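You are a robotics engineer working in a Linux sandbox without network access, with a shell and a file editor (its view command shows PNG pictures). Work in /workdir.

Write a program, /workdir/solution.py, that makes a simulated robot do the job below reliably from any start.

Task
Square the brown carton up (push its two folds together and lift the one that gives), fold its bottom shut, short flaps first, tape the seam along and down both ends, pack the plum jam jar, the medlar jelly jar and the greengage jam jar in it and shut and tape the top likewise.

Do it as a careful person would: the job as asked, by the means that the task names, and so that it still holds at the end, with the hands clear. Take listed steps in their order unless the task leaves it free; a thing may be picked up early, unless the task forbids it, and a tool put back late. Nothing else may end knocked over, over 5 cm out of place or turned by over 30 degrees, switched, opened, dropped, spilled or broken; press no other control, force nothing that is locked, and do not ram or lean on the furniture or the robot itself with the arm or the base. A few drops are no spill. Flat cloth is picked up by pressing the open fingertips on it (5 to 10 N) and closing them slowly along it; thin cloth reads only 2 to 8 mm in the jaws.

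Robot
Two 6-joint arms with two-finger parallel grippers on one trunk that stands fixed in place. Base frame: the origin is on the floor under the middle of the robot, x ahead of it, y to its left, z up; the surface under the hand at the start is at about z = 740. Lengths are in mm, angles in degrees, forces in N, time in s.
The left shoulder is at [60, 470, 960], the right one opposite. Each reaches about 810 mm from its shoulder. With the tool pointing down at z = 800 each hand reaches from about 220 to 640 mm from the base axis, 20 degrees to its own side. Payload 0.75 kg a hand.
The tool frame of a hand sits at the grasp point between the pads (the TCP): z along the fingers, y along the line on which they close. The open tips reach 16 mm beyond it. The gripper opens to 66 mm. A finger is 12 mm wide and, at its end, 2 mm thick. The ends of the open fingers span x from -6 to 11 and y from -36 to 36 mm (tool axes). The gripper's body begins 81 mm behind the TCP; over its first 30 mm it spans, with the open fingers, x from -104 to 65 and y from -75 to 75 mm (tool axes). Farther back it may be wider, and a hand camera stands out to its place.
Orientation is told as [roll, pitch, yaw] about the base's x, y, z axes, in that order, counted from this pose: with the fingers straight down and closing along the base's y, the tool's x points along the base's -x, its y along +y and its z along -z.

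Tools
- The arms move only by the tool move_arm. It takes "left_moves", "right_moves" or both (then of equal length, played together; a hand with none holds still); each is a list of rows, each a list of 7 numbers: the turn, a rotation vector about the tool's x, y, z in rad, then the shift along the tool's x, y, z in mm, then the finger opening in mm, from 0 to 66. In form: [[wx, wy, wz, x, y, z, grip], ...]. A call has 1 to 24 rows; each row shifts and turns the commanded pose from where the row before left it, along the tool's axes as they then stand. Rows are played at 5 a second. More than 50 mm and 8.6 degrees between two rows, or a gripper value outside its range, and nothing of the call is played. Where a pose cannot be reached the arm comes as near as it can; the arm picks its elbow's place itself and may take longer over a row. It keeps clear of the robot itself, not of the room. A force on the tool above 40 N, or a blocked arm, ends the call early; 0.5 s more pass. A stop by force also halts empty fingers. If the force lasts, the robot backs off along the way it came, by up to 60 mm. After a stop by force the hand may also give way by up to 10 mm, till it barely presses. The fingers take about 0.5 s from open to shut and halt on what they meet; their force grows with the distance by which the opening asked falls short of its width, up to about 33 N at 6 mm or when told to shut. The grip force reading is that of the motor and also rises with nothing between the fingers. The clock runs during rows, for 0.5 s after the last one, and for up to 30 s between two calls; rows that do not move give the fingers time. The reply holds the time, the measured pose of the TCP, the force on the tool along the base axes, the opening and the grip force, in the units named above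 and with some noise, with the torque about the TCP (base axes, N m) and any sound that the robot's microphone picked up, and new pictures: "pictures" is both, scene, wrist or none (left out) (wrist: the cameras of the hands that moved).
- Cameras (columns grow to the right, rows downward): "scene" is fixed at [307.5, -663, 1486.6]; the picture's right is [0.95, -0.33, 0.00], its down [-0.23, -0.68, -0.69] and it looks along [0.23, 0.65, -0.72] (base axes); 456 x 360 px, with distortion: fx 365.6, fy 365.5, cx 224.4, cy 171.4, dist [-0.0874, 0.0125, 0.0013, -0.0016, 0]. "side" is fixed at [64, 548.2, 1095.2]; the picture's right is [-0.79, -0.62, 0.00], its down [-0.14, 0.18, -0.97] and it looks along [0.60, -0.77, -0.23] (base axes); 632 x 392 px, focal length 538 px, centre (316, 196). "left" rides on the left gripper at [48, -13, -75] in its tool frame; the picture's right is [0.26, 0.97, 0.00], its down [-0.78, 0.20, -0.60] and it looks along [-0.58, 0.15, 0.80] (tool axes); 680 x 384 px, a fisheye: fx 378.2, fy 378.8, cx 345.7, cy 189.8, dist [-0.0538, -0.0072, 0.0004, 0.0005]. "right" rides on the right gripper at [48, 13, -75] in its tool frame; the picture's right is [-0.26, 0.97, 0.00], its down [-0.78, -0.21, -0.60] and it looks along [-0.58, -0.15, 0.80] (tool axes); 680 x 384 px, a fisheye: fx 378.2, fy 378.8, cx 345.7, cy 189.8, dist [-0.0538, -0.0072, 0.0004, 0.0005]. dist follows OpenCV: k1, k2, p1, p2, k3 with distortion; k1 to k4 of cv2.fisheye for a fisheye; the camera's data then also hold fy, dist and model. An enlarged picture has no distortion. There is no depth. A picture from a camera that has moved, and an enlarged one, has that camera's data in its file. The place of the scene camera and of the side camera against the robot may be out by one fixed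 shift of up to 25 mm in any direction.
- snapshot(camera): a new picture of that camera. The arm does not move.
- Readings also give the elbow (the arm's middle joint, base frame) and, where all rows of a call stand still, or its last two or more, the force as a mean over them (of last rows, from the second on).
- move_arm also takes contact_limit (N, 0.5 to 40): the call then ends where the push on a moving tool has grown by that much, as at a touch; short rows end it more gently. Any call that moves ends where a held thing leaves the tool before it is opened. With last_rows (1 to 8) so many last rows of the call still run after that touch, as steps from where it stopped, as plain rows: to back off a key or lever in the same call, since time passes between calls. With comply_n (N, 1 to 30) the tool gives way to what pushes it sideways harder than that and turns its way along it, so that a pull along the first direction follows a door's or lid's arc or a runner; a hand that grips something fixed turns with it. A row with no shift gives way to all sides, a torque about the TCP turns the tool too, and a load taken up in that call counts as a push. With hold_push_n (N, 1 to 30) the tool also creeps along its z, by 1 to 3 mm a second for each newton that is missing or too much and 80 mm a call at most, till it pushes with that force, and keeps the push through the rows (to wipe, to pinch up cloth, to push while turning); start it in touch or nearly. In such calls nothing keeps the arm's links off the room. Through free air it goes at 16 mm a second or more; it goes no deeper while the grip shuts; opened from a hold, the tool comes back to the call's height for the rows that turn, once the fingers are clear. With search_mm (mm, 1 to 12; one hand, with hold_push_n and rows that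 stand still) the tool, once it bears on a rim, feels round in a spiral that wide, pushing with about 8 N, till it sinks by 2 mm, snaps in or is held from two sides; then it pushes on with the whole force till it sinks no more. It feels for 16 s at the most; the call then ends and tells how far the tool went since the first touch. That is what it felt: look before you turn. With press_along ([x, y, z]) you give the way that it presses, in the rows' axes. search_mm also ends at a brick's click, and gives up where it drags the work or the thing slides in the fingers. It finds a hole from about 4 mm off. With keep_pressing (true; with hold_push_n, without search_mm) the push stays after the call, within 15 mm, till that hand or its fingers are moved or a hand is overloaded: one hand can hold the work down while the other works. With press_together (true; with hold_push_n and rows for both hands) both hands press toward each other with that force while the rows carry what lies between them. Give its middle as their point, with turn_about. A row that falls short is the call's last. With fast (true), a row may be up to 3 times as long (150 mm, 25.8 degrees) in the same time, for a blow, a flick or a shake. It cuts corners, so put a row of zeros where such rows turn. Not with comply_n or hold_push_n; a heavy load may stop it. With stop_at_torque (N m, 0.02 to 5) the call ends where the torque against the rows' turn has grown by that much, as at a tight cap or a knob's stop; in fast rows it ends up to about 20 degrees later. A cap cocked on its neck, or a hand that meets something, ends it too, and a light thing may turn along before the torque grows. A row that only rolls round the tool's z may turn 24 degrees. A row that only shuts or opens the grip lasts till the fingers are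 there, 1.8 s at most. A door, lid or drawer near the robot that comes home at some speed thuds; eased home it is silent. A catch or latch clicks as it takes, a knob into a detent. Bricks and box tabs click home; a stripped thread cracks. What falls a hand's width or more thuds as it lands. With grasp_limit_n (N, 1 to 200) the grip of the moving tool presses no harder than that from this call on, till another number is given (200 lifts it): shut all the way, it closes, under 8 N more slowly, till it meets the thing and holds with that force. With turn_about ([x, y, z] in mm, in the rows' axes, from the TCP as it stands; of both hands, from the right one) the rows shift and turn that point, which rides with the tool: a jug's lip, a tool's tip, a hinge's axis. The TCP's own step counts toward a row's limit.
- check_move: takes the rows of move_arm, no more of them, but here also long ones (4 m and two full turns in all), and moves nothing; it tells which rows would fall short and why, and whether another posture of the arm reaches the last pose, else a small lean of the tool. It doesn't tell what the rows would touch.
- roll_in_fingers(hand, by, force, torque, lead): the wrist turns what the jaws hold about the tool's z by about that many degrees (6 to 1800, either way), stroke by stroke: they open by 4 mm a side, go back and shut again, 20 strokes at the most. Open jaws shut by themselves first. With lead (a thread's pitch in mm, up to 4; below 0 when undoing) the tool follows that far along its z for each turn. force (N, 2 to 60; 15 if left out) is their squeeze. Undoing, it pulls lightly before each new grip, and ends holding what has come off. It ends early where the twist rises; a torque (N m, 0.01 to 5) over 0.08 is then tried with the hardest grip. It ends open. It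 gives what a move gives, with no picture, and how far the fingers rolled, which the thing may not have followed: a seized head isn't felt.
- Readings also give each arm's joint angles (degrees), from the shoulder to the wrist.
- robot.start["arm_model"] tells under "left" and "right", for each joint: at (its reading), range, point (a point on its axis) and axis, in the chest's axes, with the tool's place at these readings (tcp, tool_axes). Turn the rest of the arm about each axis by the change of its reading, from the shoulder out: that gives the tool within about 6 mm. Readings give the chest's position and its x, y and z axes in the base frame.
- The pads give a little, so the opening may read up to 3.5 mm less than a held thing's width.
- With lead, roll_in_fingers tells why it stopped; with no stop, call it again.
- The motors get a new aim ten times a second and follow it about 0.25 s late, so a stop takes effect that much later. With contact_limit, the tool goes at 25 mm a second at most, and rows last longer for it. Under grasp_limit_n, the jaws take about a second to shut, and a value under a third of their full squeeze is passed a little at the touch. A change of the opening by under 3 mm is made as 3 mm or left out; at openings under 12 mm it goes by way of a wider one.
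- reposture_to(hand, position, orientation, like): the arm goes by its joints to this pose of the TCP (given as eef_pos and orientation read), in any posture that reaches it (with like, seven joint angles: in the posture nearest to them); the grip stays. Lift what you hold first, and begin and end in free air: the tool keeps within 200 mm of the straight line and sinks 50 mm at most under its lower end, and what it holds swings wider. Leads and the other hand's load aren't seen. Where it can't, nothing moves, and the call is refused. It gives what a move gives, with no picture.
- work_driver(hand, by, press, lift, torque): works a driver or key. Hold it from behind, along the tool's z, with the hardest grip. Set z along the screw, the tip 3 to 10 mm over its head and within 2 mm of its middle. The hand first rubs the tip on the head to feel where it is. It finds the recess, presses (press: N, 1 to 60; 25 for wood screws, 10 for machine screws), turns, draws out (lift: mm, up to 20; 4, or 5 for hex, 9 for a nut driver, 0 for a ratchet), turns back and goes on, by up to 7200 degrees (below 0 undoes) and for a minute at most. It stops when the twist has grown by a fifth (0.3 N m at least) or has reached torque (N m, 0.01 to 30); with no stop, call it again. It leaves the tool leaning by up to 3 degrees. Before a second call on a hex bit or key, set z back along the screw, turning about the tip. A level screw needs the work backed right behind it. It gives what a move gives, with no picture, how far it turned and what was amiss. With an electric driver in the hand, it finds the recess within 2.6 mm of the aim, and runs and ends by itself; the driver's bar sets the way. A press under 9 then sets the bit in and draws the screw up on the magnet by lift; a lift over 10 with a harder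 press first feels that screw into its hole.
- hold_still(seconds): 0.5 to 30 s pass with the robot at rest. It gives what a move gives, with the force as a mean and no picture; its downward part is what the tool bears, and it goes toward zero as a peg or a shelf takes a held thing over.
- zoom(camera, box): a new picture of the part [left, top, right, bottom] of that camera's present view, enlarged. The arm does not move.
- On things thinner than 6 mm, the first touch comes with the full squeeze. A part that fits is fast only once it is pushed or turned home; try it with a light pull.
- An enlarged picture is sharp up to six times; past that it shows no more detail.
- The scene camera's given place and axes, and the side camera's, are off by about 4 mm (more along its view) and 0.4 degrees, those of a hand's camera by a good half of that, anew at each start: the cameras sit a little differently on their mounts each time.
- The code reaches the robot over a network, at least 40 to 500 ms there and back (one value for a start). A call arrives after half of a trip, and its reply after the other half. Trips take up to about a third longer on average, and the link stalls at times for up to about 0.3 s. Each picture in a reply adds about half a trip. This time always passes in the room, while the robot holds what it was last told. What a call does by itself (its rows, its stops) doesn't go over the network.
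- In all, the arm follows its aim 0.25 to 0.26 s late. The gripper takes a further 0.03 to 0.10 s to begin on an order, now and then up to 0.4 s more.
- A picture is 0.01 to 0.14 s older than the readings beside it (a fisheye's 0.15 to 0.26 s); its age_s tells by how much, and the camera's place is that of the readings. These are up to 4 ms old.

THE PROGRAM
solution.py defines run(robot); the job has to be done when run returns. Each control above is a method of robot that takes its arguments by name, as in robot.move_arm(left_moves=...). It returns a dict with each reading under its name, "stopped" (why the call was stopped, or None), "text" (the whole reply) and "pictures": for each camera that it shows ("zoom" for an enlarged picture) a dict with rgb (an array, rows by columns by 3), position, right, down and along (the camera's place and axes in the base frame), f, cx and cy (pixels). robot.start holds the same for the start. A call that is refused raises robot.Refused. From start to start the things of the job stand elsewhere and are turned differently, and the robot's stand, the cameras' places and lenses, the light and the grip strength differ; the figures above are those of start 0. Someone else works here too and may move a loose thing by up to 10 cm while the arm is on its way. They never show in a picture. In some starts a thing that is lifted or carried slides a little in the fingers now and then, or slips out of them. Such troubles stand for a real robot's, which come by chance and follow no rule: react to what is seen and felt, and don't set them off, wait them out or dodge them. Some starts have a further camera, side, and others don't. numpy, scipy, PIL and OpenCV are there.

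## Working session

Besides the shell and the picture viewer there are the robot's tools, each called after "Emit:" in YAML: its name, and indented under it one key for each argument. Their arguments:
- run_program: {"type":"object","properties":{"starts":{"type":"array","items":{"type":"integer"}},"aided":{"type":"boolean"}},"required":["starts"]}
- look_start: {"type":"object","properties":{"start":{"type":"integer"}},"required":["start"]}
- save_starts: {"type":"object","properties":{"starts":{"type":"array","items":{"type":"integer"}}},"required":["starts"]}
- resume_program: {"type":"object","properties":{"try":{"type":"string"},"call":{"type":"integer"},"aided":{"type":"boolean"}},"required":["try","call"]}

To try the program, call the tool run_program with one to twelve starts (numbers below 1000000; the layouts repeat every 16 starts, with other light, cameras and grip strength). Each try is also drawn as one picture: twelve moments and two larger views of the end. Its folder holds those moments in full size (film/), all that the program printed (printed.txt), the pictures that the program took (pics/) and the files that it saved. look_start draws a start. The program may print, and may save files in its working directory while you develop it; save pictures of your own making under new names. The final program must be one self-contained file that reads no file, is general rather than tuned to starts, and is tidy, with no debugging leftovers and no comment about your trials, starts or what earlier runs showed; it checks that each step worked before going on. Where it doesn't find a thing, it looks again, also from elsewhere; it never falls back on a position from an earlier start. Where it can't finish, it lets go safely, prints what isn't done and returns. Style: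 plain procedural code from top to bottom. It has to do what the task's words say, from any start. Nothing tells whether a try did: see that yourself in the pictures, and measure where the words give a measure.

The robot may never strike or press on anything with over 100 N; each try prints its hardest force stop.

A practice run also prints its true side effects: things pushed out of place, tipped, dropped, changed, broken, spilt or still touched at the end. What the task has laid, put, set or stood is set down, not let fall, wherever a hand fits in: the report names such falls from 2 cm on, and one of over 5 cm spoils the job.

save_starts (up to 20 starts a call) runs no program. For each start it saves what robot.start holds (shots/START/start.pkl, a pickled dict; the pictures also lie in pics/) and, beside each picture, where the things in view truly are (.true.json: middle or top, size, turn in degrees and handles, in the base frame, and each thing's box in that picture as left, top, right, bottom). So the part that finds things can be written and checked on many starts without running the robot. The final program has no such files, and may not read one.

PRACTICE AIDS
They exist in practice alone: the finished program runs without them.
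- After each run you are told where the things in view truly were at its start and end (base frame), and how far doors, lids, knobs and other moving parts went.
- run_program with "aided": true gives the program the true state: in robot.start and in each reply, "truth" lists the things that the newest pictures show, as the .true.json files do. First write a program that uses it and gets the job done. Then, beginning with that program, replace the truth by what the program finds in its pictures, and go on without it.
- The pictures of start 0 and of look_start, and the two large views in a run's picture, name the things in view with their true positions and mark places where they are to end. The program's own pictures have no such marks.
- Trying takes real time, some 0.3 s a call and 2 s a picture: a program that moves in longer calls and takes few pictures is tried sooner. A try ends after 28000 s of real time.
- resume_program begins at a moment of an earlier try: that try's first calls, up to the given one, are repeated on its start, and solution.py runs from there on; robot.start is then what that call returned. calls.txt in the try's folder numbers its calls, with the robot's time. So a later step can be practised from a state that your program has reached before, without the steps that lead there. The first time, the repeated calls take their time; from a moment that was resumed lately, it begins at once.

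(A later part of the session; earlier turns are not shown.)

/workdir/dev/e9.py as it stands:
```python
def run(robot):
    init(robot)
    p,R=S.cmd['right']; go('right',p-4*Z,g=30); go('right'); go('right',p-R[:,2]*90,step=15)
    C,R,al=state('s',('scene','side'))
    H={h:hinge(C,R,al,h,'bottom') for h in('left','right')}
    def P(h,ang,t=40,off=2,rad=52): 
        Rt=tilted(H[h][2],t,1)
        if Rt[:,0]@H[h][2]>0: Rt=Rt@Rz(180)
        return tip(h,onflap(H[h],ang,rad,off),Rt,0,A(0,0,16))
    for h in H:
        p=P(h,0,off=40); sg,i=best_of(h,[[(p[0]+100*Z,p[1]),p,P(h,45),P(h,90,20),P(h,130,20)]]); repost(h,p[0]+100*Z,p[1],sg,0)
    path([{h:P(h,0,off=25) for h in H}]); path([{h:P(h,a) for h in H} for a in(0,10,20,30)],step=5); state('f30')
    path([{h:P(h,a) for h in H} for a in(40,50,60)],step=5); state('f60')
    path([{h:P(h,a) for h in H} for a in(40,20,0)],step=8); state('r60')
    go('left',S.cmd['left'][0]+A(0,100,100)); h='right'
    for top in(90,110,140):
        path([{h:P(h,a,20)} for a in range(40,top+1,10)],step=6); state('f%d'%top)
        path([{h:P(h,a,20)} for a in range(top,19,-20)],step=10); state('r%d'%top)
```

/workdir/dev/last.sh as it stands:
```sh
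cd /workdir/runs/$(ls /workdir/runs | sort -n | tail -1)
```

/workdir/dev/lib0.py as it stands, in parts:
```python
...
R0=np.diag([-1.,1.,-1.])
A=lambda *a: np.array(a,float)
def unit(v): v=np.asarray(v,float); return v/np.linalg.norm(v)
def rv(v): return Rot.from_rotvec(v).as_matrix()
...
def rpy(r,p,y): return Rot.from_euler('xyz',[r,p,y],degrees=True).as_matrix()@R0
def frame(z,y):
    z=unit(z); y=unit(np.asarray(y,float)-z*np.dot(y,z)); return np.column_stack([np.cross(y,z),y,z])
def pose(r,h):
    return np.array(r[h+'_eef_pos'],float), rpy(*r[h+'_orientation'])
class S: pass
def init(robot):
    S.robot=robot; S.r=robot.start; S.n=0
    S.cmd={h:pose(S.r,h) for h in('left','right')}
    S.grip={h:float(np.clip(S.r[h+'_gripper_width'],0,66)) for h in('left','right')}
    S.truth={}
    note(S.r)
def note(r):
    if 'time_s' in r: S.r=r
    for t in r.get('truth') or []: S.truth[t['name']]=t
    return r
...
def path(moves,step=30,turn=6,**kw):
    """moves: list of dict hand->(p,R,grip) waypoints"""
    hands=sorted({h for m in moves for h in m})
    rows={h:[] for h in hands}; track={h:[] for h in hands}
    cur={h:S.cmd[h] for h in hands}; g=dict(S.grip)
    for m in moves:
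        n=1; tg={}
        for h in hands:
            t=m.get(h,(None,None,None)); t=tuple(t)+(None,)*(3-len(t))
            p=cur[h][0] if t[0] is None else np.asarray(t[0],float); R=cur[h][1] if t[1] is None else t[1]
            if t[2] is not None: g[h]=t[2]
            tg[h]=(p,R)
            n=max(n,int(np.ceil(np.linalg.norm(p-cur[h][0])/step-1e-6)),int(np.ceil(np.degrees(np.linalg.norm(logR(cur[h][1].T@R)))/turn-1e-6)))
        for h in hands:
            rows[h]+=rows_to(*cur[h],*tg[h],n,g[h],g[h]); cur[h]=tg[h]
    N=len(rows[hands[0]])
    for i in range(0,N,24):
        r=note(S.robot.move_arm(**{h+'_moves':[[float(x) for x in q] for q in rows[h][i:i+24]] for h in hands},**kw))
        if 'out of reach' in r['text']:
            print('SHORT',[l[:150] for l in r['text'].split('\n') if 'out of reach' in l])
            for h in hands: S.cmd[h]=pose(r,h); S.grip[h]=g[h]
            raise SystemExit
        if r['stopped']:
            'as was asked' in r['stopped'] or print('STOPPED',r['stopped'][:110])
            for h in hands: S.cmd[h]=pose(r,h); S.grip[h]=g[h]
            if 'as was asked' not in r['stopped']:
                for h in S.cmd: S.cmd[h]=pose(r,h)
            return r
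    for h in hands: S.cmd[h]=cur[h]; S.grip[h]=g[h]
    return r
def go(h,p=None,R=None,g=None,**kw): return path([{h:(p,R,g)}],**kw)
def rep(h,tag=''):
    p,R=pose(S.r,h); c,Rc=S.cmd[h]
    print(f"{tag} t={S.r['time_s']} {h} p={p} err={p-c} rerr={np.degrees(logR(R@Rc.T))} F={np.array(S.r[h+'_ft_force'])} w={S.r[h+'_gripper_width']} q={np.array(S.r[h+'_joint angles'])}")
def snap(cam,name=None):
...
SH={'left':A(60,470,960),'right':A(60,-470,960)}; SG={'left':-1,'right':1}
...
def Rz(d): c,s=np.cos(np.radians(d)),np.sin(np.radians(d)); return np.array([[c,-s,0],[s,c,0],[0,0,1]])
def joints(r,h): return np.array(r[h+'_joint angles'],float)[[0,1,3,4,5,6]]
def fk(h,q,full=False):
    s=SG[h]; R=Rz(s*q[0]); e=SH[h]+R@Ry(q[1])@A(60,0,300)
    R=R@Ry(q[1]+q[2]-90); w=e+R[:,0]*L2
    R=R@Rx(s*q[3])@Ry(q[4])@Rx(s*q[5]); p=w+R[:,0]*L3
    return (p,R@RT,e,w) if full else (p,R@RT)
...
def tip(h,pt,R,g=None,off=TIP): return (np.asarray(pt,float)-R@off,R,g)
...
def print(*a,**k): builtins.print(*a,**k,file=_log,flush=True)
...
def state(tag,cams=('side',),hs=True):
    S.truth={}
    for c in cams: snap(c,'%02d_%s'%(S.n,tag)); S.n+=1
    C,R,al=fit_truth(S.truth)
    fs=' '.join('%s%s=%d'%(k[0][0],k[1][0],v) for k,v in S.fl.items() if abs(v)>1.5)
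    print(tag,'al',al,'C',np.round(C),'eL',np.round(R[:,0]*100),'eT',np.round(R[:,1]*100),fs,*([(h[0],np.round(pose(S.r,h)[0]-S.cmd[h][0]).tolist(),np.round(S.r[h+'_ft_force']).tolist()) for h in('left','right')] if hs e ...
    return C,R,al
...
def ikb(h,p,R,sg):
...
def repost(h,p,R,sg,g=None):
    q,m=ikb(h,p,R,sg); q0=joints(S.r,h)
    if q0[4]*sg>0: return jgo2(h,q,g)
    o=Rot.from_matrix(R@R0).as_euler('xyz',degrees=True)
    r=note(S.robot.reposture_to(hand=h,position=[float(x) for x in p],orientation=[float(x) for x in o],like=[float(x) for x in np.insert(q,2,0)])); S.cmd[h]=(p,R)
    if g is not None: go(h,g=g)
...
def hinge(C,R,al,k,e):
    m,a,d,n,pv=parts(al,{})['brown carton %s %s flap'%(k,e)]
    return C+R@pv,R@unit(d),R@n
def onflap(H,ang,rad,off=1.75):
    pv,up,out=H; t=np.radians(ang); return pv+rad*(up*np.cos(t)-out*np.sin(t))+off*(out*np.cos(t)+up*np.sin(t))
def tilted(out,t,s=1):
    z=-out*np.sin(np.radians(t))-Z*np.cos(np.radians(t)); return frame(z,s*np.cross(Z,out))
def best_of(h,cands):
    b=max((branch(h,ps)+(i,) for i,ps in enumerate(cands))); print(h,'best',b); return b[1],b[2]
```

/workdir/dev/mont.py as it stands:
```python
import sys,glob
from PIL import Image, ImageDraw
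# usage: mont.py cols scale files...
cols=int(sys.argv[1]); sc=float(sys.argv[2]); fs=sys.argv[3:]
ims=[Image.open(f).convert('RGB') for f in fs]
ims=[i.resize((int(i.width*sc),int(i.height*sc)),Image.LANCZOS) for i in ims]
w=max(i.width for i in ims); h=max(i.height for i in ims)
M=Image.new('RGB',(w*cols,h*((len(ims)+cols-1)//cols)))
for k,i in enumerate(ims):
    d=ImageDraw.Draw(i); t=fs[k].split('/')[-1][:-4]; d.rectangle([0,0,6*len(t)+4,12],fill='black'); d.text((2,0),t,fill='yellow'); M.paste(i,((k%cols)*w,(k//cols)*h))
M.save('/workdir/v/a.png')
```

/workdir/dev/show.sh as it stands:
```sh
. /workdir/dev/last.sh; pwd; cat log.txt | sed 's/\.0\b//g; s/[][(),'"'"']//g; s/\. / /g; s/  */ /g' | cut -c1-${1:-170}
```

View /workdir/v/a.png

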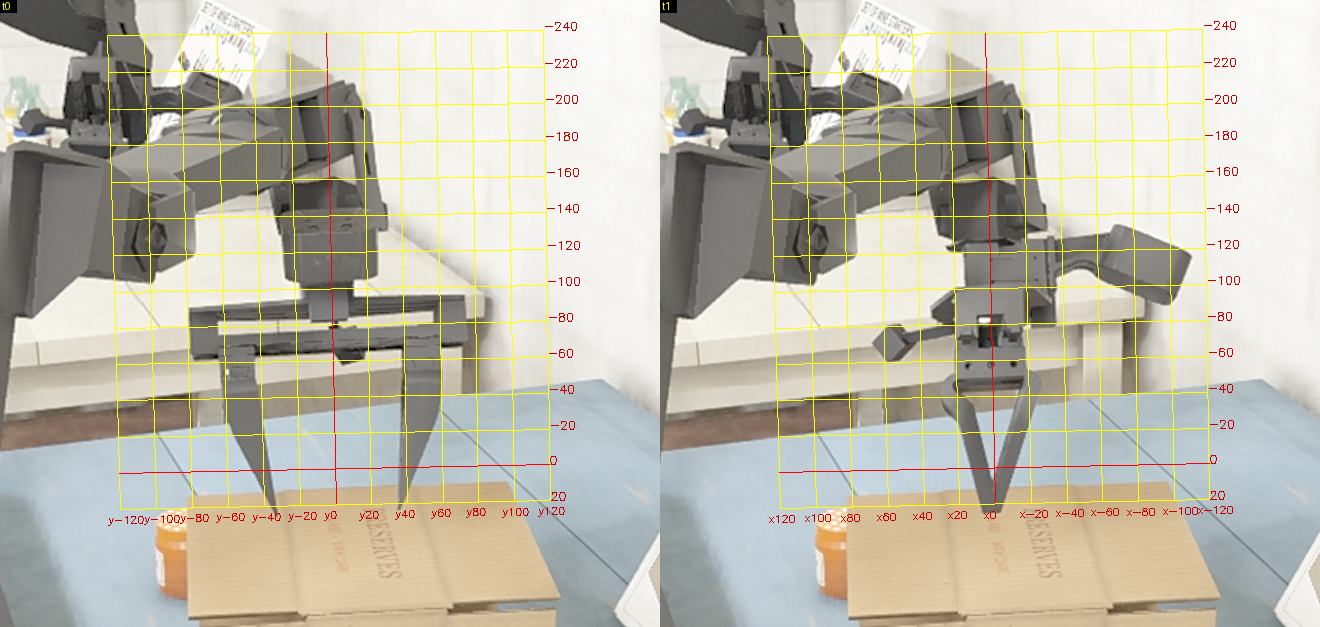

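```bash
cd /workdir; cat >> dev/lib0.py <<'EOF'
BODY=np.array([(0,y,-88,24) for y in(-55,-20,20,55)]+[(-87,-8,-117,27),(-87,8,-117,27),(-45,0,-112,20),(0,0,-130,36),(0,0,-170,34),(0,0,-200,36)],float)
FING=np.array([(0,1,13,3),(0,4,2,6),(8,8,-14,8),(-8,8,-14,8),(15,12,-32,10),(-15,12,-32,10),(16,15,-54,13),(-16,15,-54,13)],float)
def spheres(h,q,g):
    p,R,e,w=fk(h,q,True); f=FING+A(0,g/2,0,0); y=-13*(h=='left')+13*(h=='right')
    T=np.vstack([f,f*A(1,-1,1,1),BODY,[(54,y,-78,14),(35,y,-82,9)]]); T[:,:3]=T[:,:3]@R.T+p
    arm=[list(w+(e-w)*t)+[32] for t in np.linspace(.12,1,7)]+[list(e+(SH[h]-e)*t)+[36] for t in(.2,.4,.6)]
    return np.vstack([T,arm])
def boxdist(Sp,c,R,half):
    d=np.abs((Sp[:,:3]-c)@R)-half
    return np.linalg.norm(np.maximum(d,0),axis=1)+np.minimum(d.max(1),0)-Sp[:,3]
DECK=(A(-110,0,800),np.eye(3),A(300,700,33))
EOF
sed -i "s/            raise SystemExit/            return r/" dev/lib0.py
cat > dev/fake.py <<'EOF'
"""dry run: python3 dev/fake.py state.pkl  (kinematics only; truth stays as saved)"""
import sys,os,pickle,builtins
st=os.path.abspath(sys.argv[1]); src=open('/workdir/solution.py').read(); os.makedirs('/tmp/fk',exist_ok=True); os.chdir('/tmp/fk')
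G={}; exec(compile(src,'solution.py','exec'),G); globals().update({k:G[k] for k in('np','Rot','R0','fk','ikb','pose','rv','rpy','joints','spheres','boxdist','DECK')})
c,r0,T=pickle.load(open(st,'rb'))
class Fake:
    Refused=Exception
    def __init__(s):
        s.q={h:joints(r0,h) for h in('left','right')}; s.g={h:r0[h+'_gripper_width'] for h in s.q}; s.cmd={h:fk(h,s.q[h]) for h in s.q}; s.n=0; s.start=s.reply()
    def reply(s,text=''):
        r=dict(r0,text=text,stopped=None,truth=list(T.values()),pictures={k:c for k in('scene','side','left','right','zoom')})
        for h in s.q:
            p,R=fk(h,s.q[h]); r[h+'_eef_pos']=p; r[h+'_orientation']=Rot.from_matrix(R@R0).as_euler('xyz',degrees=True); r[h+'_joint angles']=np.insert(s.q[h],2,0); r[h+'_gripper_width']=s.g[h]
        return r
    def warn(s,w):
        f=sys._getframe()
        while f and f.f_code.co_name!='run': f=f.f_back
        builtins.print('call',s.n,'line',src.split('\n')[f.f_lineno-1].strip()[:50],w)
    def check(s,worst):
        Sp={h:spheres(h,s.q[h],s.g[h]) for h in s.q}
        for h in s.q:
            for k,v in(('deck',boxdist(Sp[h],*DECK).min()-8),('table',(Sp[h][16:,2]-Sp[h][16:,3]).min()-743)):
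                if v<worst.get((h,k),0): worst[(h,k)]=round(v)
        a,b=Sp.values(); v=(np.linalg.norm(a[:,None,:3]-b[None,:,:3],axis=2)-a[:,None,3]-b[None,:,3]).min()-8
        if v<worst.get('arms',0): worst['arms']=round(v)
    def move_arm(s,left_moves=None,right_moves=None,**kw):
        s.n+=1; worst={}; M={h:m for h,m in(('left',left_moves),('right',right_moves)) if m}
        for i in range(len(next(iter(M.values())))):
            for h,m in M.items():
                p,R=s.cmd[h]; row=np.array(m[i]); p=p+R@row[3:6]; R=R@rv(row[:3]); s.cmd[h]=(p,R); q,mg=ikb(h,p,R,np.sign(s.q[h][4]))
                if np.abs(q-s.q[h]).max()>60: worst[(h,'jump')]=np.round(q).tolist()
                if mg<2: worst[(h,'limit')]=np.round(q).tolist()
                s.q[h]=q; s.g[h]=row[6]
            s.check(worst)
        if worst: s.warn(worst)
        return s.reply()
    def reposture_to(s,hand,position,orientation,like):
        s.n+=1; worst={}; q0=s.q[hand]; q1,m=ikb(hand,np.array(position),rpy(*orientation),np.sign(like[5]))
        for t in np.linspace(0,1,20): s.q[hand]=q0+(q1-q0)*t; s.check(worst)
        if m<2: worst['limit']=q1
        s.cmd[hand]=fk(hand,q1)
        if worst: s.warn(worst)
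        return s.reply()
    def snapshot(s,**k): return s.reply()
    zoom=hold_still=snapshot
G['run'](Fake()); builtins.print(''.join(l for l in open('log.txt') if 'best' in l))
EOF
sed -i "s/go('right',p-R\[:,2\]\*90,step=15)/go('right',p-R[:,2]*45+20*Z,step=15)/" dev/e9.py
cat dev/lib0.py dev/e9.py > solution.py; python3 dev/fake.py runs/023_start4/12_down.pkl
```

```text
left best (15.5, 1, 0)
right best (15.5, 1, 0)
```

Emit:
resume_program:
  try: "023_start4"
  call: 89
  aided: true

```text
start 4: the program ran to its end; ended at 209 s after 28 calls; force stops 0; side effects: none; picture: runs/025_start4/film.png
truly, at the start (base frame, mm): brown carton middle [395.0, 4.0, 742.0], turned -79.0 degrees; plum jam jar middle [576.0, 185.0, 772.0], turned -12.0 degrees; brown carton inside top [353.0, -4.0, 813.0], turned -79.0 degrees; medlar jelly jar middle [343.0, 278.0, 772.0], turned -140.0 degrees; greengage jam jar middle [433.0, 246.0, 772.0], turned 154.0 degrees; brown carton left bottom flap middle [310.0, 18.0, 748.0], turned to 0.0 degrees (shut 90.0, open 0.0); brown carton front bottom flap middle [312.0, -12.0, 742.0], turned to 0.0 degrees (shut 90.0, open 0.0); brown carton left wall middle [389.0, 33.0, 748.0], turned to 2.0 degrees (shut 90.0, open 0.0); brown carton back bottom flap middle [339.0, -149.0, 751.0], turned to 0.0 degrees (shut 90.0, open 0.0); brown carton back wall middle [421.0, -134.0, 751.0], turned to 178.0 degrees (shut 90.0, open 0.0); brown carton left top flap middle [467.0, 49.0, 748.0], turned to 0.0 degrees (shut 90.0, open 0.0); brown carton front top flap middle [477.0, 20.0, 742.0], turned to 0.0 degrees (shut 90.0, open 0.0); brown carton right bottom flap middle [348.0, -178.0, 744.0], turned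 to -0.0 degrees (shut 90.0, open 0.0); brown carton right wall middle [427.0, -163.0, 744.0], turned to 2.0 degrees (shut 90.0, open 0.0); brown carton back top flap middle [503.0, -118.0, 751.0], turned to 0.0 degrees (shut 90.0, open 0.0); brown carton right top flap middle [505.0, -148.0, 744.0], turned to -0.0 degrees (shut 90.0, open 0.0)
truly, at the end (base frame, mm): brown carton middle [286.0, -2.0, 859.0], turned -102.0 degrees; plum jam jar middle [588.0, 198.0, 772.0], turned -12.0 degrees; brown carton inside top [356.0, -17.0, 901.0], turned -102.0 degrees; medlar jelly jar middle [343.0, 278.0, 772.0], turned -140.0 degrees; greengage jam jar middle [422.0, 259.0, 772.0], turned 161.0 degrees; brown carton right bottom flap middle [342.0, -87.0, 918.0], turned to 65.4 degrees (shut 90.0, open 0.0); brown carton right wall middle [335.0, -118.0, 859.0], turned to 88.6 degrees (shut 90.0, open 0.0); brown carton back bottom flap middle [426.0, -35.0, 943.0], turned to -1.0 degrees (shut 90.0, open 0.0); brown carton front bottom flap middle [286.0, -2.0, 943.0], turned to -0.1 degrees (shut 90.0, open 0.0); brown carton back wall middle [426.0, -35.0, 859.0], turned to 91.4 degrees (shut 90.0, open 0.0); brown carton right top flap middle [334.0, -118.0, 779.0], turned to -0.0 degrees (shut 90.0, open 0.0); brown carton left bottom flap middle [374.0, 65.0, 935.0], turned to 26.5 degrees (shut 90.0, open 0.0); brown carton back top flap middle [426.0, -35.0, 775.0], turned to 0.3 degrees (shut 90.0, open 0.0); brown carton front top flap middle [287.0, -2.0, 775.0], turned to 0.8 degrees (shut 90.0, open 0.0); brown carton left wall middle [378.0, 81.0, 859.0], turned to 88.6 degrees (shut 90.0, open 0.0); brown carton left top flap middle [378.0, 81.0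, 779.0], turned to 0.0 degrees (shut 90.0, open 0.0)
truly, parts that move: brown carton left bottom flap turns from 90 (shut) to 0 (open) degrees: 0 at the start, 0 to 55.1 on the way, 26.5 at the end; brown carton front bottom flap turns from 90 (shut) to 0 (open) degrees: 0 at the start, -0.1 to 0.4 on the way, -0.1 at the end; brown carton left wall turns from 90 (shut) to 0 (open) degrees: 2 at the start, 2 to 90.4 on the way, 88.6 at the end; brown carton back bottom flap turns from 90 (shut) to 0 (open) degrees: 0 at the start, -2.6 to 0.4 on the way, -1 at the end; brown carton back wall turns from 90 (shut) to 0 (open) degrees: 178 at the start, 89.6 to 178 on the way, 91.4 at the end; brown carton left top flap turns from 90 (shut) to 0 (open) degrees: 0 at the start, 0 to 0 on the way, 0 at the end; brown carton front top flap turns from 90 (shut) to 0 (open) degrees: 0 at the start, -0.7 to 2 on the way, 0.8 at the end; brown carton right bottom flap turns from 90 (shut) to 0 (open) degrees: -0 at the start, -0 to 120.5 on the way, 65.4 at the end
```

```bash
cd /workdir; sh dev/show.sh; . dev/last.sh; tail -1 calls.txt; tail -5 printed.txt; rm -f /workdir/v/a.png; python3 ../../dev/mont.py 4 0.6 0[2-9]*.png
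```

```text
/workdir/runs/025_start4
s al 89.6 C 355 -23 859 eL -12 -99 -0 eT -0 0 -100 l -0 0 0 0 -0 0 r -3 -0 -4 -7 -5 -2
left best 15.5 1 0
right best 15.5 1 0
f30 al 86.7 C 355 -20 859 eL -12 -99 -0 eT -0 0 -100 rb=27 lb=24 l 11 11 -3 -3 8 1 r 1 -8 -5 -4 -8 2
f60 al 86.7 C 356 -19 859 eL -12 -99 -0 eT 0 0 -100 rb=62 lb=55 l 10 11 -0 -3 8 4 r 3 -9 -4 -5 -8 5
r60 al 85.5 C 352 -21 859 eL -12 -99 0 eT -0 -0 -100 rb=30 lb=26 ft=2 l 3 -1 -10 5 -4 -2 r -1 2 -10 3 3 -1
f90 al 86.7 C 361 2 859 eL -13 -99 -0 eT 0 0 -100 rb=76 bb=-2 lb=26 l 2 1 -9 2 -1 -2 r 2 0 9 -1 -4 14
r90 al 86.9 C 358 2 859 eL -14 -99 0 eT -0 -0 -100 rb=39 lb=26 ft=1 l 2 1 -8 2 -2 -2 r -1 2 -12 4 4 -1
f110 al 87.2 C 362 1 864 eL -14 -99 -6 eT 1 6 -100 rb=120 lb=26 l 2 1 -7 2 -1 -1 r 2 3 9 1 2 10
r110 al 87.2 C 360 -13 859 eL -21 -98 -0 eT 0 0 -100 rb=64 lb=26 l 2 1 -6 2 -1 -2 r -2 1 -12 3 4 -1
f140 al 87.7 C 365 -10 859 eL -19 -98 0 eT -0 -0 -100 rb=114 lb=26 bt=3 l 2 1 -5 1 -1 -1 r 9 14 31 3 5 30
r140 al 88.6 C 356 -19 859 eL -21 -98 -0 eT 0 0 -100 rb=65 lb=26 l 2 1 -5 2 -2 -1 r -2 1 -11 4 5 -0
117 208.4 s snapshot
```

```bash
cd /workdir
cat >> dev/lib0.py <<'EOF'
def PF(h,H,ang,t=40,off=2,rad=52,along=0,out=None):
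    out=H[2] if out is None else out
    Rt=tilted(out,t,1)
    if Rt[:,0]@out>0: Rt=Rt@Rz(180)
    return tip(h,onflap(H,ang,rad,off)+np.cross(H[1],H[2])*along,Rt,0,A(0,0,16))
EOF
cat > dev/e10.py <<'EOF'
def run(robot):
    init(robot)
    C,R,al=state('s',('scene','side'))
    H={h:hinge(C,R,al,h,'bottom') for h in('left','right','front','back')}
    go('right',*PF('right',H['right'],0,20,off=60)); h='left'
    path([{h:PF(h,H[h],a,20,off=o)} for a,o in((20,60),(20,10))])
    path([{h:PF(h,H[h],a,20,rad=55)} for a in range(30,111,10)],step=6); C,R,al=state('f110'); H[h]=hinge(C,R,al,h,'bottom')
    note(robot.hold_still(seconds=20)); state('held')
    path([{h:PF(h,H[h],a,20)} for a in range(110,19,-20)],step=10); state('r110')
    note(robot.hold_still(seconds=10)); C,R,al=state('wait')
    H={h:hinge(C,R,al,h,'bottom') for h in('left','right','front','back')}
    K={'left':'back','right':'front'}; O={h:unit(H[h][2]+.6*H[K[h]][2]) for h in K}
    def P(h,a,t=45,off=2): return PF(h,H[K[h]],a,t,off,along=40*np.sign(np.cross(*H[K[h]][1:])@H[h][2]),out=O[h])
    path([{h:(S.cmd[h][0]+60*Z,) for h in K}])
    path([{h:(P(h,0,off=25)[0]+70*Z,P(h,0)[1]) for h in K}]); path([{h:P(h,0,off=25) for h in K}])
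    for aa in((0,10,20),(30,40),(50,60),(70,80,90)):
        path([{h:P(h,a) for h in K} for a in aa],step=5); state('L%d'%aa[-1])
EOF
cat dev/lib0.py dev/e10.py > solution.py; python3 dev/fake.py runs/025_start4/10_r140.pkl
```

```text
call 6 line path([{h:(P(h,0,off=25)[0]+70*Z,P(h,0)[1]) for h i {('right', 'jump'): [60.0, -7.0, 110.0, -3.0, 43.0, -177.0], ('right', 'limit'): [60.0, -7.0, 110.0, -3.0, 43.0, -177.0], ('left', 'limit'): [36.0, 56.0, 18.0, 47.0, 107.0, 96.0]}
call 7 line path([{h:(P(h,0,off=25)[0]+70*Z,P(h,0)[1]) for h i {('left', 'limit'): [36.0, 62.0, 18.0, 46.0, 103.0, 91.0]}
call 8 line path([{h:P(h,a) for h in K} for a in aa],step=5);  {('left', 'limit'): [37.0, 61.0, 18.0, 46.0, 103.0, 93.0]}
```

```bash
cd /workdir; cat > dev/e10.py <<'EOF'
def run(robot):
    init(robot)
    C,R,al=state('s',('scene','side'))
    def P(h,a,t=15,off=2,rad=50,s=1):
        H=hinge(S.C,S.R,S.al,h,'bottom'); Rt=tilted(H[2],t)@Rz(90*s)
        return tip(h,onflap(H,a,rad,off)-Rt[:,0]*12,Rt,0,A(0,0,16))
    go('right',S.cmd['right'][0]+A(0,-100,100))
    for h,hold in(('left',20),('right',0)):
        a0=S.fl[(h,'bottom')]
        sg,i=best_of(h,[[(P(h,a0,s=s)[0]+100*Z,P(h,a0,s=s)[1]),P(h,a0,s=s),P(h,135,s=s)] for s in(1,-1)]); s=(1,-1)[i]
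        p=P(h,a0,off=20,s=s); repost(h,p[0]+70*Z,p[1],sg,0); go(h,*p)
        path([{h:P(h,a,s=s)} for a in np.arange(a0,101,10)],step=6); state('f100')
        path([{h:P(h,a,s=s,rad=42)} for a in (110,120,130,140,150)],step=5); state('f150')
        if hold: note(robot.hold_still(seconds=hold)); state('held')
        path([{h:P(h,a,s=s,rad=42)} for a in range(140,19,-20)],step=10); state('rel')
        go(h,S.cmd[h][0]+A(0,150 if h=='left' else -150,80))
    note(robot.hold_still(seconds=10)); C,R,al=state('wait')
EOF
cat dev/lib0.py dev/e10.py > solution.py; python3 dev/fake.py runs/025_start4/10_r140.pkl
```

```text
left best (15.5, 1, 1)
right best (15.5, 1, 1)
```

Emit:
resume_program:
  try: "025_start4"
  call: 117
  aided: true

```text
start 4: the program ran to its end; ended at 302 s after 29 calls; force stops 0; side effects: none; picture: runs/026_start4/film.png
truly, at the start (base frame, mm): brown carton middle [395.0, 4.0, 742.0], turned -79.0 degrees; plum jam jar middle [576.0, 185.0, 772.0], turned -12.0 degrees; brown carton inside top [353.0, -4.0, 813.0], turned -79.0 degrees; medlar jelly jar middle [343.0, 278.0, 772.0], turned -140.0 degrees; greengage jam jar middle [433.0, 246.0, 772.0], turned 154.0 degrees; brown carton left bottom flap middle [310.0, 18.0, 748.0], turned to 0.0 degrees (shut 90.0, open 0.0); brown carton front bottom flap middle [312.0, -12.0, 742.0], turned to 0.0 degrees (shut 90.0, open 0.0); brown carton left wall middle [389.0, 33.0, 748.0], turned to 2.0 degrees (shut 90.0, open 0.0); brown carton back bottom flap middle [339.0, -149.0, 751.0], turned to 0.0 degrees (shut 90.0, open 0.0); brown carton back wall middle [421.0, -134.0, 751.0], turned to 178.0 degrees (shut 90.0, open 0.0); brown carton left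 top flap middle [467.0, 49.0, 748.0], turned to 0.0 degrees (shut 90.0, open 0.0); brown carton front top flap middle [477.0, 20.0, 742.0], turned to 0.0 degrees (shut 90.0, open 0.0); brown carton right bottom flap middle [348.0, -178.0, 744.0], turned to -0.0 degrees (shut 90.0, open 0.0); brown carton right wall middle [427.0, -163.0, 744.0], turned to 2.0 degrees (shut 90.0, open 0.0); brown carton back top flap middle [503.0, -118.0, 751.0], turned to 0.0 degrees (shut 90.0, open 0.0); brown carton right top flap middle [505.0, -148.0, 744.0], turned to -0.0 degrees (shut 90.0, open 0.0)
truly, at the end (base frame, mm): brown carton middle [271.0, 135.0, 859.0], turned -69.0 degrees; plum jam jar middle [588.0, 198.0, 772.0], turned -12.0 degrees; brown carton inside top [338.0, 161.0, 901.0], turned -69.0 degrees; medlar jelly jar middle [340.0, 291.0, 772.0], turned -135.0 degrees; greengage jam jar middle [422.0, 259.0, 772.0], turned 161.0 degrees; brown carton back bottom flap middle [409.0, 179.0, 943.0], turned to -1.0 degrees (shut 90.0, open 0.0); brown carton front bottom flap middle [270.0, 135.0, 943.0], turned to -1.3 degrees (shut 90.0, open 0.0); brown carton right bottom flap middle [366.0, 93.0, 918.0], turned to 64.7 degrees (shut 90.0, open 0.0); brown carton left bottom flap middle [308.0, 237.0, 935.0], turned to 26.5 degrees (shut 90.0, open 0.0); brown carton right wall middle [376.0, 62.0, 859.0], turned to 86.6 degrees (shut 90.0, open 0.0); brown carton back wall middle [408.0, 179.0, 859.0], turned to 93.4 degrees (shut 90.0, open 0.0); brown carton left wall middle [304.0, 252.0, 859.0], turned to 86.6 degrees (shut 90.0, open 0.0); brown carton right top flap middle [376.0, 62.0, 779.0], turned to 0.3 degrees (shut 90.0, open 0.0); brown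 carton front top flap middle [271.0, 135.0, 775.0], turned to -0.7 degrees (shut 90.0, open 0.0); brown carton left top flap middle [304.0, 251.0, 779.0], turned to 1.5 degrees (shut 90.0, open 0.0); leaflet middle [754.0, -100.0, 873.0], turned -90.0 degrees
truly, parts that move: brown carton left bottom flap turns from 90 (shut) to 0 (open) degrees: 0 at the start, 0 to 55.1 on the way, 26.5 at the end; brown carton front bottom flap turns from 90 (shut) to 0 (open) degrees: 0 at the start, -1.4 to 0.4 on the way, -1.3 at the end; brown carton left wall turns from 90 (shut) to 0 (open) degrees: 2 at the start, 2 to 91.5 on the way, 86.6 at the end; brown carton back bottom flap turns from 90 (shut) to 0 (open) degrees: 0 at the start, -2.6 to 0.4 on the way, -1 at the end; brown carton back wall turns from 90 (shut) to 0 (open) degrees: 178 at the start, 88.5 to 178 on the way, 93.4 at the end; brown carton left top flap turns from 90 (shut) to 0 (open) degrees: 0 at the start, 0 to 1.6 on the way, 1.5 at the end; brown carton front top flap turns from 90 (shut) to 0 (open) degrees: 0 at the start, -1 to 2 on the way, -0.7 at the end; brown carton right bottom flap turns from 90 (shut) to 0 (open) degrees: -0 at the start, -0 to 120.5 on the way, 64.7 at the end
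```

```bash
cd /workdir; sh dev/show.sh; . dev/last.sh; tail -1 calls.txt; tail -5 printed.txt
```

```text
/workdir/runs/026_start4
s al 88.6 C 356 -19 859 eL -21 -98 -0 eT 0 0 -100 rb=65 lb=26 l 0 0 0 1 -0 -1 r 0 0 0 4 4 -1
left best 15.5 1 1
f100 al 88.2 C 348 -60 859 eL -19 -98 -0 eT 0 0 -100 rb=65 lb=27 l 4 -2 12 1 0 3 r -2 -3 3 0 1 -2
f150 al 90.9 C 360 -95 860 eL -4 -100 1 eT -0 -1 -100 rb=65 lb=26 bt=2 l 5 -15 34 1 -4 22 r -2 -3 3 1 0 -1
held al 90.9 C 360 -93 861 eL -4 -100 2 eT -0 -2 -100 rb=65 lb=26 bt=2 l 5 -13 34 0 0 23 r -2 -4 5 2 1 -0
rel al 91.5 C 377 -92 875 eL 16 -97 -19 eT -3 19 -98 rb=65 lb=26 l 1 -4 -8 6 -8 1 r -2 -4 5 2 0 -1
right best 15.5 1 1
f100 al 87.7 C 354 105 859 eL 33 -94 -0 eT -0 -0 -100 rb=64 lb=26 l -0 -3 -3 2 -3 -0 r 2 -3 12 1 -0 2
f150 al 87.2 C 346 140 859 eL 38 -93 -0 eT 0 0 -100 rb=64 lb=26 l -1 -3 -2 2 -2 -1 r -1 -2 -7 7 9 0
SHORT right hand out of reach approached as far as the arm can: row 5 row 5: the arm is stretched; short by 9 mm and 0 degrees
rel al 86.6 C 341 155 864 eL 36 -93 5 eT 2 -5 -100 rb=64 lb=26 lt=1 l -1 -3 -2 1 -2 -0 r 0 0 0 -2 -4 -0
wait al 86.6 C 340 157 859 eL 36 -93 0 eT 0 -0 -100 rb=64 lb=26 l -1 -2 -1 2 -1 -1 r -2 7 -7 4 3 -0
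146 301.6 s snapshot
```

```bash
cd /workdir; cat > dev/e10.py <<'EOF'
def run(robot):
    init(robot)
    p,R=S.cmd['right']; go('right',p-4*Z,g=30); go('right'); go('right',p-R[:,2]*45+20*Z,step=15)
    C,R,al=state('s',('scene','side'))
    H={h:hinge(C,R,al,h,'bottom') for h in('left','right')}; sn={}
    def P(h,a,t=38,off=0,rad=52,s=None):
        Rt=tilted(H[h][2],t)@Rz(90*(s or sn[h]))
        return tip(h,onflap(H[h],a,rad,off)-Rt[:,0]*8,Rt,0,A(0,0,16))
    for h in H:
        sg,i=best_of(h,[[(P(h,0,off=40,s=s)[0]+100*Z,P(h,0,s=s)[1]),P(h,0,s=s),P(h,135,s=s)] for s in(1,-1)]); sn[h]=(1,-1)[i]
        p=P(h,0,off=40); repost(h,p[0]+100*Z,p[1],sg,0)
    path([{h:P(h,0,off=25) for h in H}]); path([{h:P(h,a,off=-4) for h in H} for a in range(0,91,10)],step=6); state('f90')
    path([{h:P(h,a,30,off=-4,rad=46) for h in H} for a in(100,110,120)],step=5); state('f120')
    path([{h:P(h,a,26,off=-4,rad=44) for h in H} for a in(130,140)],step=5); state('f140')
    note(robot.hold_still(seconds=20)); state('held')
    path([{h:P(h,a,30,rad=44) for h in H} for a in range(120,19,-20)],step=8); state('rel')
    path([{h:(S.cmd[h][0]+H[h][2]*100+80*Z,) for h in H}])
    note(robot.hold_still(seconds=10)); C,R,al=state('wait',('scene','side'))
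EOF
cat dev/lib0.py dev/e10.py > solution.py; python3 dev/fake.py runs/023_start4/12_down.pkl
```

```text
left best (15.5, 1, 0)
right best (15.5, 1, 1)
```

Emit:
resume_program:
  try: "023_start4"
  call: 89
  aided: true

```text
start 4: the program ran to its end; ended at 217 s after 22 calls; force stops 0; side effects: none; picture: runs/027_start4/film.png
truly, at the start (base frame, mm): brown carton middle [395.0, 4.0, 742.0], turned -79.0 degrees; plum jam jar middle [576.0, 185.0, 772.0], turned -12.0 degrees; brown carton inside top [353.0, -4.0, 813.0], turned -79.0 degrees; medlar jelly jar middle [343.0, 278.0, 772.0], turned -140.0 degrees; greengage jam jar middle [433.0, 246.0, 772.0], turned 154.0 degrees; brown carton left bottom flap middle [310.0, 18.0, 748.0], turned to 0.0 degrees (shut 90.0, open 0.0); brown carton front bottom flap middle [312.0, -12.0, 742.0], turned to 0.0 degrees (shut 90.0, open 0.0); brown carton left wall middle [389.0, 33.0, 748.0], turned to 2.0 degrees (shut 90.0, open 0.0); brown carton back bottom flap middle [339.0, -149.0, 751.0], turned to 0.0 degrees (shut 90.0, open 0.0); brown carton back wall middle [421.0, -134.0, 751.0], turned to 178.0 degrees (shut 90.0, open 0.0); brown carton left top flap middle [467.0, 49.0, 748.0], turned to 0.0 degrees (shut 90.0, open 0.0); brown carton front top flap middle [477.0, 20.0, 742.0], turned to 0.0 degrees (shut 90.0, open 0.0); brown carton right bottom flap middle [348.0, -178.0, 744.0], turned to -0.0 degrees (shut 90.0, open 0.0); brown carton right wall middle [427.0, -163.0, 744.0], turned to 2.0 degrees (shut 90.0, open 0.0); brown carton back top flap middle [503.0, -118.0, 751.0], turned to 0.0 degrees (shut 90.0, open 0.0); brown carton right top flap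 middle [505.0, -148.0, 744.0], turned to -0.0 degrees (shut 90.0, open 0.0)
truly, at the end (base frame, mm): brown carton middle [281.0, -14.0, 859.0], turned -95.0 degrees; plum jam jar middle [588.0, 198.0, 772.0], turned -12.0 degrees; brown carton inside top [352.0, -19.0, 901.0], turned -95.0 degrees; medlar jelly jar middle [343.0, 278.0, 772.0], turned -140.0 degrees; greengage jam jar middle [422.0, 259.0, 772.0], turned 161.0 degrees; brown carton right bottom flap middle [348.0, -89.0, 910.0], turned to 78.9 degrees (shut 90.0, open 0.0); brown carton left bottom flap middle [356.0, 44.0, 907.0], turned to 84.5 degrees (shut 90.0, open 0.0); brown carton right wall middle [344.0, -124.0, 859.0], turned to 87.2 degrees (shut 90.0, open 0.0); brown carton left wall middle [361.0, 79.0, 859.0], turned to 87.2 degrees (shut 90.0, open 0.0); brown carton back bottom flap middle [424.0, -32.0, 943.0], turned to -1.5 degrees (shut 90.0, open 0.0); brown carton front bottom flap middle [281.0, -14.0, 943.0], turned to 0.4 degrees (shut 90.0, open 0.0); brown carton right top flap middle [343.0, -124.0, 779.0], turned to 0.0 degrees (shut 90.0, open 0.0); brown carton back wall middle [423.0, -32.0, 859.0], turned to 92.8 degrees (shut 90.0, open 0.0); brown carton left top flap middle [360.0, 79.0, 779.0], turned to -0.0 degrees (shut 90.0, open 0.0); brown carton back top flap middle [423.0, -32.0, 775.0], turned to -0.1 degrees (shut 90.0, open 0.0); brown carton front top flap middle [282.0, -14.0, 775.0], turned to 1.8 degrees (shut 90.0, open 0.0)
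truly, parts that move: brown carton left bottom flap turns from 90 (shut) to 0 (open) degrees: 0 at the start, 0 to 131.9 on the way, 84.5 at the end; brown carton front bottom flap turns from 90 (shut) to 0 (open) degrees: 0 at the start, 0 to 0.4 on the way, 0.4 at the end; brown carton left wall turns from 90 (shut) to 0 (open) degrees: 2 at the start, 2 to 90.4 on the way, 87.2 at the end; brown carton back bottom flap turns from 90 (shut) to 0 (open) degrees: 0 at the start, -1.5 to 0 on the way, -1.5 at the end; brown carton back wall turns from 90 (shut) to 0 (open) degrees: 178 at the start, 89.6 to 178 on the way, 92.8 at the end; brown carton left top flap turns from 90 (shut) to 0 (open) degrees: 0 at the start, 0 to 0 on the way, -0 at the end; brown carton front top flap turns from 90 (shut) to 0 (open) degrees: 0 at the start, 0 to 3.9 on the way, 1.8 at the end; brown carton right bottom flap turns from 90 (shut) to 0 (open) degrees: -0 at the start, -0 to 130.8 on the way, 78.9 at the end
```

```bash
cd /workdir; sh dev/show.sh; . dev/last.sh; tail -1 calls.txt; tail -5 printed.txt
```

```text
/workdir/runs/027_start4
s al 89.6 C 355 -23 859 eL -12 -99 -0 eT -0 0 -100 l -0 0 0 0 -0 0 r -3 -0 -4 -7 -5 -2
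left best 15.5 1 0
right best 15.5 1 1
f90 al 87.6 C 357 -20 859 eL -11 -99 -0 eT 0 0 -100 rb=99 lb=91 ft=1 l 11 3 7 1 2 5 r 4 -2 4 1 -0 5
f120 al 87.1 C 354 -20 859 eL -10 -99 -0 eT -0 0 -100 rb=128 lb=119 ft=3 l 1 -4 9 2 -2 5 r -3 5 6 2 2 8
f140 al 86.9 C 351 -21 859 eL -8 -100 0 eT -0 -0 -100 rb=130 lb=131 ft=3 l -5 -12 10 -0 -4 8 r -3 15 13 4 12 14
held al 87.1 C 350 -21 859 eL -8 -100 0 eT 0 -0 -100 rb=130 lb=131 ft=3 l -5 -13 10 -1 -6 9 r -4 14 13 4 11 13
rel al 87.2 C 352 -23 859 eL -8 -100 0 eT -0 0 -100 rb=78 lb=84 ft=1 l 3 -1 -11 6 -5 -0 r -2 2 -11 5 4 -1
wait al 87.2 C 352 -23 859 eL -8 -100 0 eT -0 0 -100 rb=78 lb=84 ft=1 l 1 -0 -7 2 -1 -1 r -2 0 -7 3 2 1
111 216.9 s snapshot
```

```bash
cd /workdir; cat > dev/e11.py <<'EOF'
def run(robot):
    init(robot)
    C,R,al=state('s',('scene','side'))
    H=hinge(C,R,al,'front','bottom'); P=onflap(H,0,56,0); yaw=np.degrees(np.arctan2(np.cross(H[2],A(0,-1,0))[2],-H[2][1])); C1=A(380,-20,C[2])
    def way(f,R1,dz): return (C+(C1-C)*f+Rz(yaw*f)@(P-C)+dz*Z,Rz(yaw*f)@R1)
    Rs=[frame(-Z,s*H[2]) for s in(1,-1)]
    sg,i=best_of('right',[[way(0,r,70)]+[way(f,r,0) for f in(0,.5,1)]+[way(1,r,70)] for r in Rs]); R1=Rs[i]
    repost('right',*way(0,R1,70),sg,36); go('right',*way(0,R1,0),step=15); go('right',g=0); go('right')
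    path([{'right':way(f,R1,8)} for f in np.linspace(0,1,16)]); go('right',*way(1,R1,-3),step=4); go('right',g=36); go('right',*way(1,R1,60))
    go('right',S.cmd['right'][0]+A(0,-100,0))
    C,R,al=state('yawed',('scene','side'))
    H={h:hinge(C,R,al,k,'bottom') for h,k in(('left','back'),('right','front'))}; sn={}
    def P(h,a,t=45,off=0,rad=52,s=None):
        Rt=tilted(H[h][2],t)@Rz(90*(s or sn[h]))
        return tip(h,onflap(H[h],a,rad,off),Rt,0,A(0,0,16))
    for h in H:
        sg,i=best_of(h,[[(P(h,0,off=40,s=s)[0]+100*Z,P(h,0,s=s)[1]),P(h,0,s=s),P(h,95,s=s)] for s in(1,-1)]); sn[h]=(1,-1)[i]
        p=P(h,0,off=40); repost(h,p[0]+100*Z,p[1],sg,0)
    path([{h:P(h,0,off=25) for h in H}]); path([{h:P(h,a,off=-4) for h in H} for a in range(0,41,10)],step=6); state('f40')
    path([{h:P(h,a,off=-4) for h in H} for a in range(50,91,10)],step=6); state('f90')
    path([{h:P(h,100,off=-4) for h in H}],step=6); note(robot.hold_still(seconds=15)); state('held')
    path([{h:P(h,a) for h in H} for a in range(80,19,-20)],step=8)
    path([{h:(S.cmd[h][0]+H[h][2]*130+80*Z,) for h in H}]); C,R,al=state('rel',('scene','side'))
EOF
cat dev/lib0.py dev/e11.py > solution.py; python3 dev/fake.py runs/027_start4/08_wait.pkl; python3 -c "
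import pickle
c,r,T=pickle.load(open('runs/025_start4/10_r140.pkl','rb'))
import glob
for f in glob.glob('runs/01[4-5]*/*.pkl'):
    c,r,T=pickle.load(open(f,'rb'))
    if 'leaflet' in T and 'red tape gun' in T: print(T['leaflet'],T['red tape gun']); break
"
```

```text
call 13 line p=P(h,0,off=40); repost(h,p[0]+100*Z,p[1],sg,0) {('left', 'limit'): [43.0, 57.0, 18.0, 39.0, 136.0, 150.0]}
call 15 line path([{h:P(h,0,off=25) for h in H}]); path([{h:P(h {('left', 'limit'): [44.0, 64.0, 18.0, 36.0, 130.0, 145.0]}
call 16 line path([{h:P(h,0,off=25) for h in H}]); path([{h:P(h {('left', 'limit'): [47.0, 64.0, 18.0, 37.0, 128.0, 147.0]}
call 17 line path([{h:P(h,a,off=-4) for h in H} for a in range( {('left', 'limit'): [48.0, 68.0, 18.0, 36.0, 125.0, 146.0]}
call 18 line path([{h:P(h,100,off=-4) for h in H}],step=6); not {('left', 'limit'): [48.0, 68.0, 18.0, 36.0, 124.0, 145.0]}
call 19 line path([{h:P(h,a) for h in H} for a in range(80,19,- {('left', 'limit'): [46.0, 64.0, 18.0, 37.0, 129.0, 147.0]}
call 20 line path([{h:(S.cmd[h][0]+H[h][2]*130+80*Z,) for h in  {('left', 'limit'): [40.0, 60.0, 18.0, 36.0, 136.0, 144.0]}
right best (15.5, 1, 1)
left best (np.float64(-204.2), 1, 1)
right best (15.5, 1, 0)

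{'name': 'leaflet', 'centre': [754.0, -100.0, 873.0], 'size': [420.0, 193.0, 265.0], 'yaw': -90.0, 'tilt': 0, 'foot_top_z': [740.0, 1005.0]} {'name': 'red tape gun', 'centre': [439.0, -441.0, 769.0], 'size': [307.0, 125.0, 58.0], 'yaw': 10.0, 'tilt': 0, 'foot_top_z': [740.0, 798.0], 'handles': [[350.0, -474.0, 769.0]]}
```

Emit:
resume_program:
  try: "027_start4"
  call: 111
  aided: true

```text
start 4: the program ran to its end; ended at 283 s after 29 calls; force stops 0; side effects: none; picture: runs/028_start4/film.png
truly, at the start (base frame, mm): brown carton middle [395.0, 4.0, 742.0], turned -79.0 degrees; plum jam jar middle [576.0, 185.0, 772.0], turned -12.0 degrees; brown carton inside top [353.0, -4.0, 813.0], turned -79.0 degrees; medlar jelly jar middle [343.0, 278.0, 772.0], turned -140.0 degrees; greengage jam jar middle [433.0, 246.0, 772.0], turned 154.0 degrees; brown carton left bottom flap middle [310.0, 18.0, 748.0], turned to 0.0 degrees (shut 90.0, open 0.0); brown carton front bottom flap middle [312.0, -12.0, 742.0], turned to 0.0 degrees (shut 90.0, open 0.0); brown carton left wall middle [389.0, 33.0, 748.0], turned to 2.0 degrees (shut 90.0, open 0.0); brown carton back bottom flap middle [339.0, -149.0, 751.0], turned to 0.0 degrees (shut 90.0, open 0.0); brown carton back wall middle [421.0, -134.0, 751.0], turned to 178.0 degrees (shut 90.0, open 0.0); brown carton left top flap middle [467.0, 49.0, 748.0], turned to 0.0 degrees (shut 90.0, open 0.0); brown carton front top flap middle [477.0, 20.0, 742.0], turned to 0.0 degrees (shut 90.0, open 0.0); brown carton right bottom flap middle [348.0, -178.0, 744.0], turned to -0.0 degrees (shut 90.0, open 0.0); brown carton right wall middle [427.0, -163.0, 744.0], turned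 to 2.0 degrees (shut 90.0, open 0.0); brown carton back top flap middle [503.0, -118.0, 751.0], turned to 0.0 degrees (shut 90.0, open 0.0); brown carton right top flap middle [505.0, -148.0, 744.0], turned to -0.0 degrees (shut 90.0, open 0.0)
truly, at the end (base frame, mm): brown carton middle [373.0, -102.0, 859.0], turned -1.0 degrees; plum jam jar middle [588.0, 198.0, 772.0], turned -12.0 degrees; medlar jelly jar middle [343.0, 278.0, 772.0], turned -140.0 degrees; greengage jam jar middle [422.0, 259.0, 772.0], turned 161.0 degrees; brown carton back bottom flap middle [374.0, 37.0, 943.0], turned to 6.0 degrees (shut 90.0, open 0.0); brown carton front bottom flap middle [373.0, -99.0, 943.0], turned to 5.8 degrees (shut 90.0, open 0.0); brown carton back wall middle [374.0, 41.0, 859.0], turned to 89.3 degrees (shut 90.0, open 0.0); brown carton right bottom flap middle [440.0, -33.0, 910.0], turned to 78.8 degrees (shut 90.0, open 0.0); brown carton left bottom flap middle [307.0, -29.0, 910.0], turned to 79.5 degrees (shut 90.0, open 0.0); brown carton right wall middle [475.0, -33.0, 859.0], turned to 90.7 degrees (shut 90.0, open 0.0); brown carton back top flap middle [374.0, 41.0, 775.0], turned to -0.3 degrees (shut 90.0, open 0.0); brown carton front top flap middle [373.0, -102.0, 775.0], turned to 0.8 degrees (shut 90.0, open 0.0); brown carton left wall middle [272.0, -28.0, 859.0], turned to 90.7 degrees (shut 90.0, open 0.0); red tape gun middle [439.0, -441.0, 769.0], turned 10.0 degrees; brown carton right top flap middle [475.0, -33.0, 779.0], turned to 0.0 degrees (shut 90.0, open 0.0); brown carton left top flap middle [272.0, -28.0, 779.0], turned to -0.0 degrees (shut 90.0, open 0.0)
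truly, parts that move: brown carton left bottom flap turns from 90 (shut) to 0 (open) degrees: 0 at the start, 0 to 131.9 on the way, 79.5 at the end; brown carton front bottom flap turns from 90 (shut) to 0 (open) degrees: 0 at the start, -1.3 to 17 on the way, 5.8 at the end; brown carton left wall turns from 90 (shut) to 0 (open) degrees: 2 at the start, 2 to 91.1 on the way, 90.7 at the end; brown carton back bottom flap turns from 90 (shut) to 0 (open) degrees: 0 at the start, -1.5 to 17.2 on the way, 6 at the end; brown carton back wall turns from 90 (shut) to 0 (open) degrees: 178 at the start, 88.9 to 178 on the way, 89.3 at the end; brown carton left top flap turns from 90 (shut) to 0 (open) degrees: 0 at the start, 0 to 0 on the way, -0 at the end; brown carton front top flap turns from 90 (shut) to 0 (open) degrees: 0 at the start, 0 to 3.9 on the way, 0.8 at the end; brown carton right bottom flap turns from 90 (shut) to 0 (open) degrees: -0 at the start, -0 to 130.8 on the way, 78.8 at the end
```

```bash
cd /workdir; sh dev/show.sh; . dev/last.sh; tail -1 calls.txt; tail -5 printed.txt; rm -f /workdir/v/a.png; python3 ../../dev/mont.py 3 0.7 04*.png 05*.png 08*.png
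```

```text
/workdir/runs/028_start4
s al 87.2 C 352 -23 859 eL -8 -100 0 eT -0 0 -100 rb=78 lb=84 ft=1 l 0 0 0 2 -1 -1 r 0 0 0 3 1 1
right best 15.5 1 1
yawed al 87.3 C 371 -33 859 eL 100 6 -0 eT -0 -0 -100 rb=78 lb=79 l -1 0 2 -0 -0 0 r 1 1 -2 5 5 1
left best 15.5 1 0
right best 15.5 1 1
f40 al 89.9 C 374 -34 859 eL 100 4 -0 eT -0 -0 -100 rb=79 lb=79 bb=17 fb=17 ft=2 l 25 25 7 -6 22 7 r 23 -28 6 -6 -22 7
STOPPED stopped in row 10 right hand: the arm was blocked hand on something outside; the commanded pose is now the
f90 al 89.3 C 376 -35 859 eL 100 3 -0 eT -0 -0 -100 rb=78 lb=79 bb=7 fb=6 ft=2 l 0 0 0 -1 3 -1 r 0 0 0 -2 -3 0
STOPPED stopped in row 15 left hand: the arm was blocked; the commanded pose is now the measured one
held al 91 C 377 -32 859 eL 100 -2 -0 eT -0 0 -100 rb=78 lb=79 bb=6 fb=5 ft=2 l 0 0 -0 -0 1 -0 r 0 0 0 0 -1 -0
STOPPED stopped in row 13 right hand: the arm was blocked; the commanded pose is now the measured one
rel al 90.7 C 373 -31 859 eL 100 -2 -0 eT -0 0 -100 rb=78 lb=79 bb=6 fb=5 l 2 -4 -4 5 -3 -1 r -0 0 -6 3 1 -3
140 282.6 s snapshot
```

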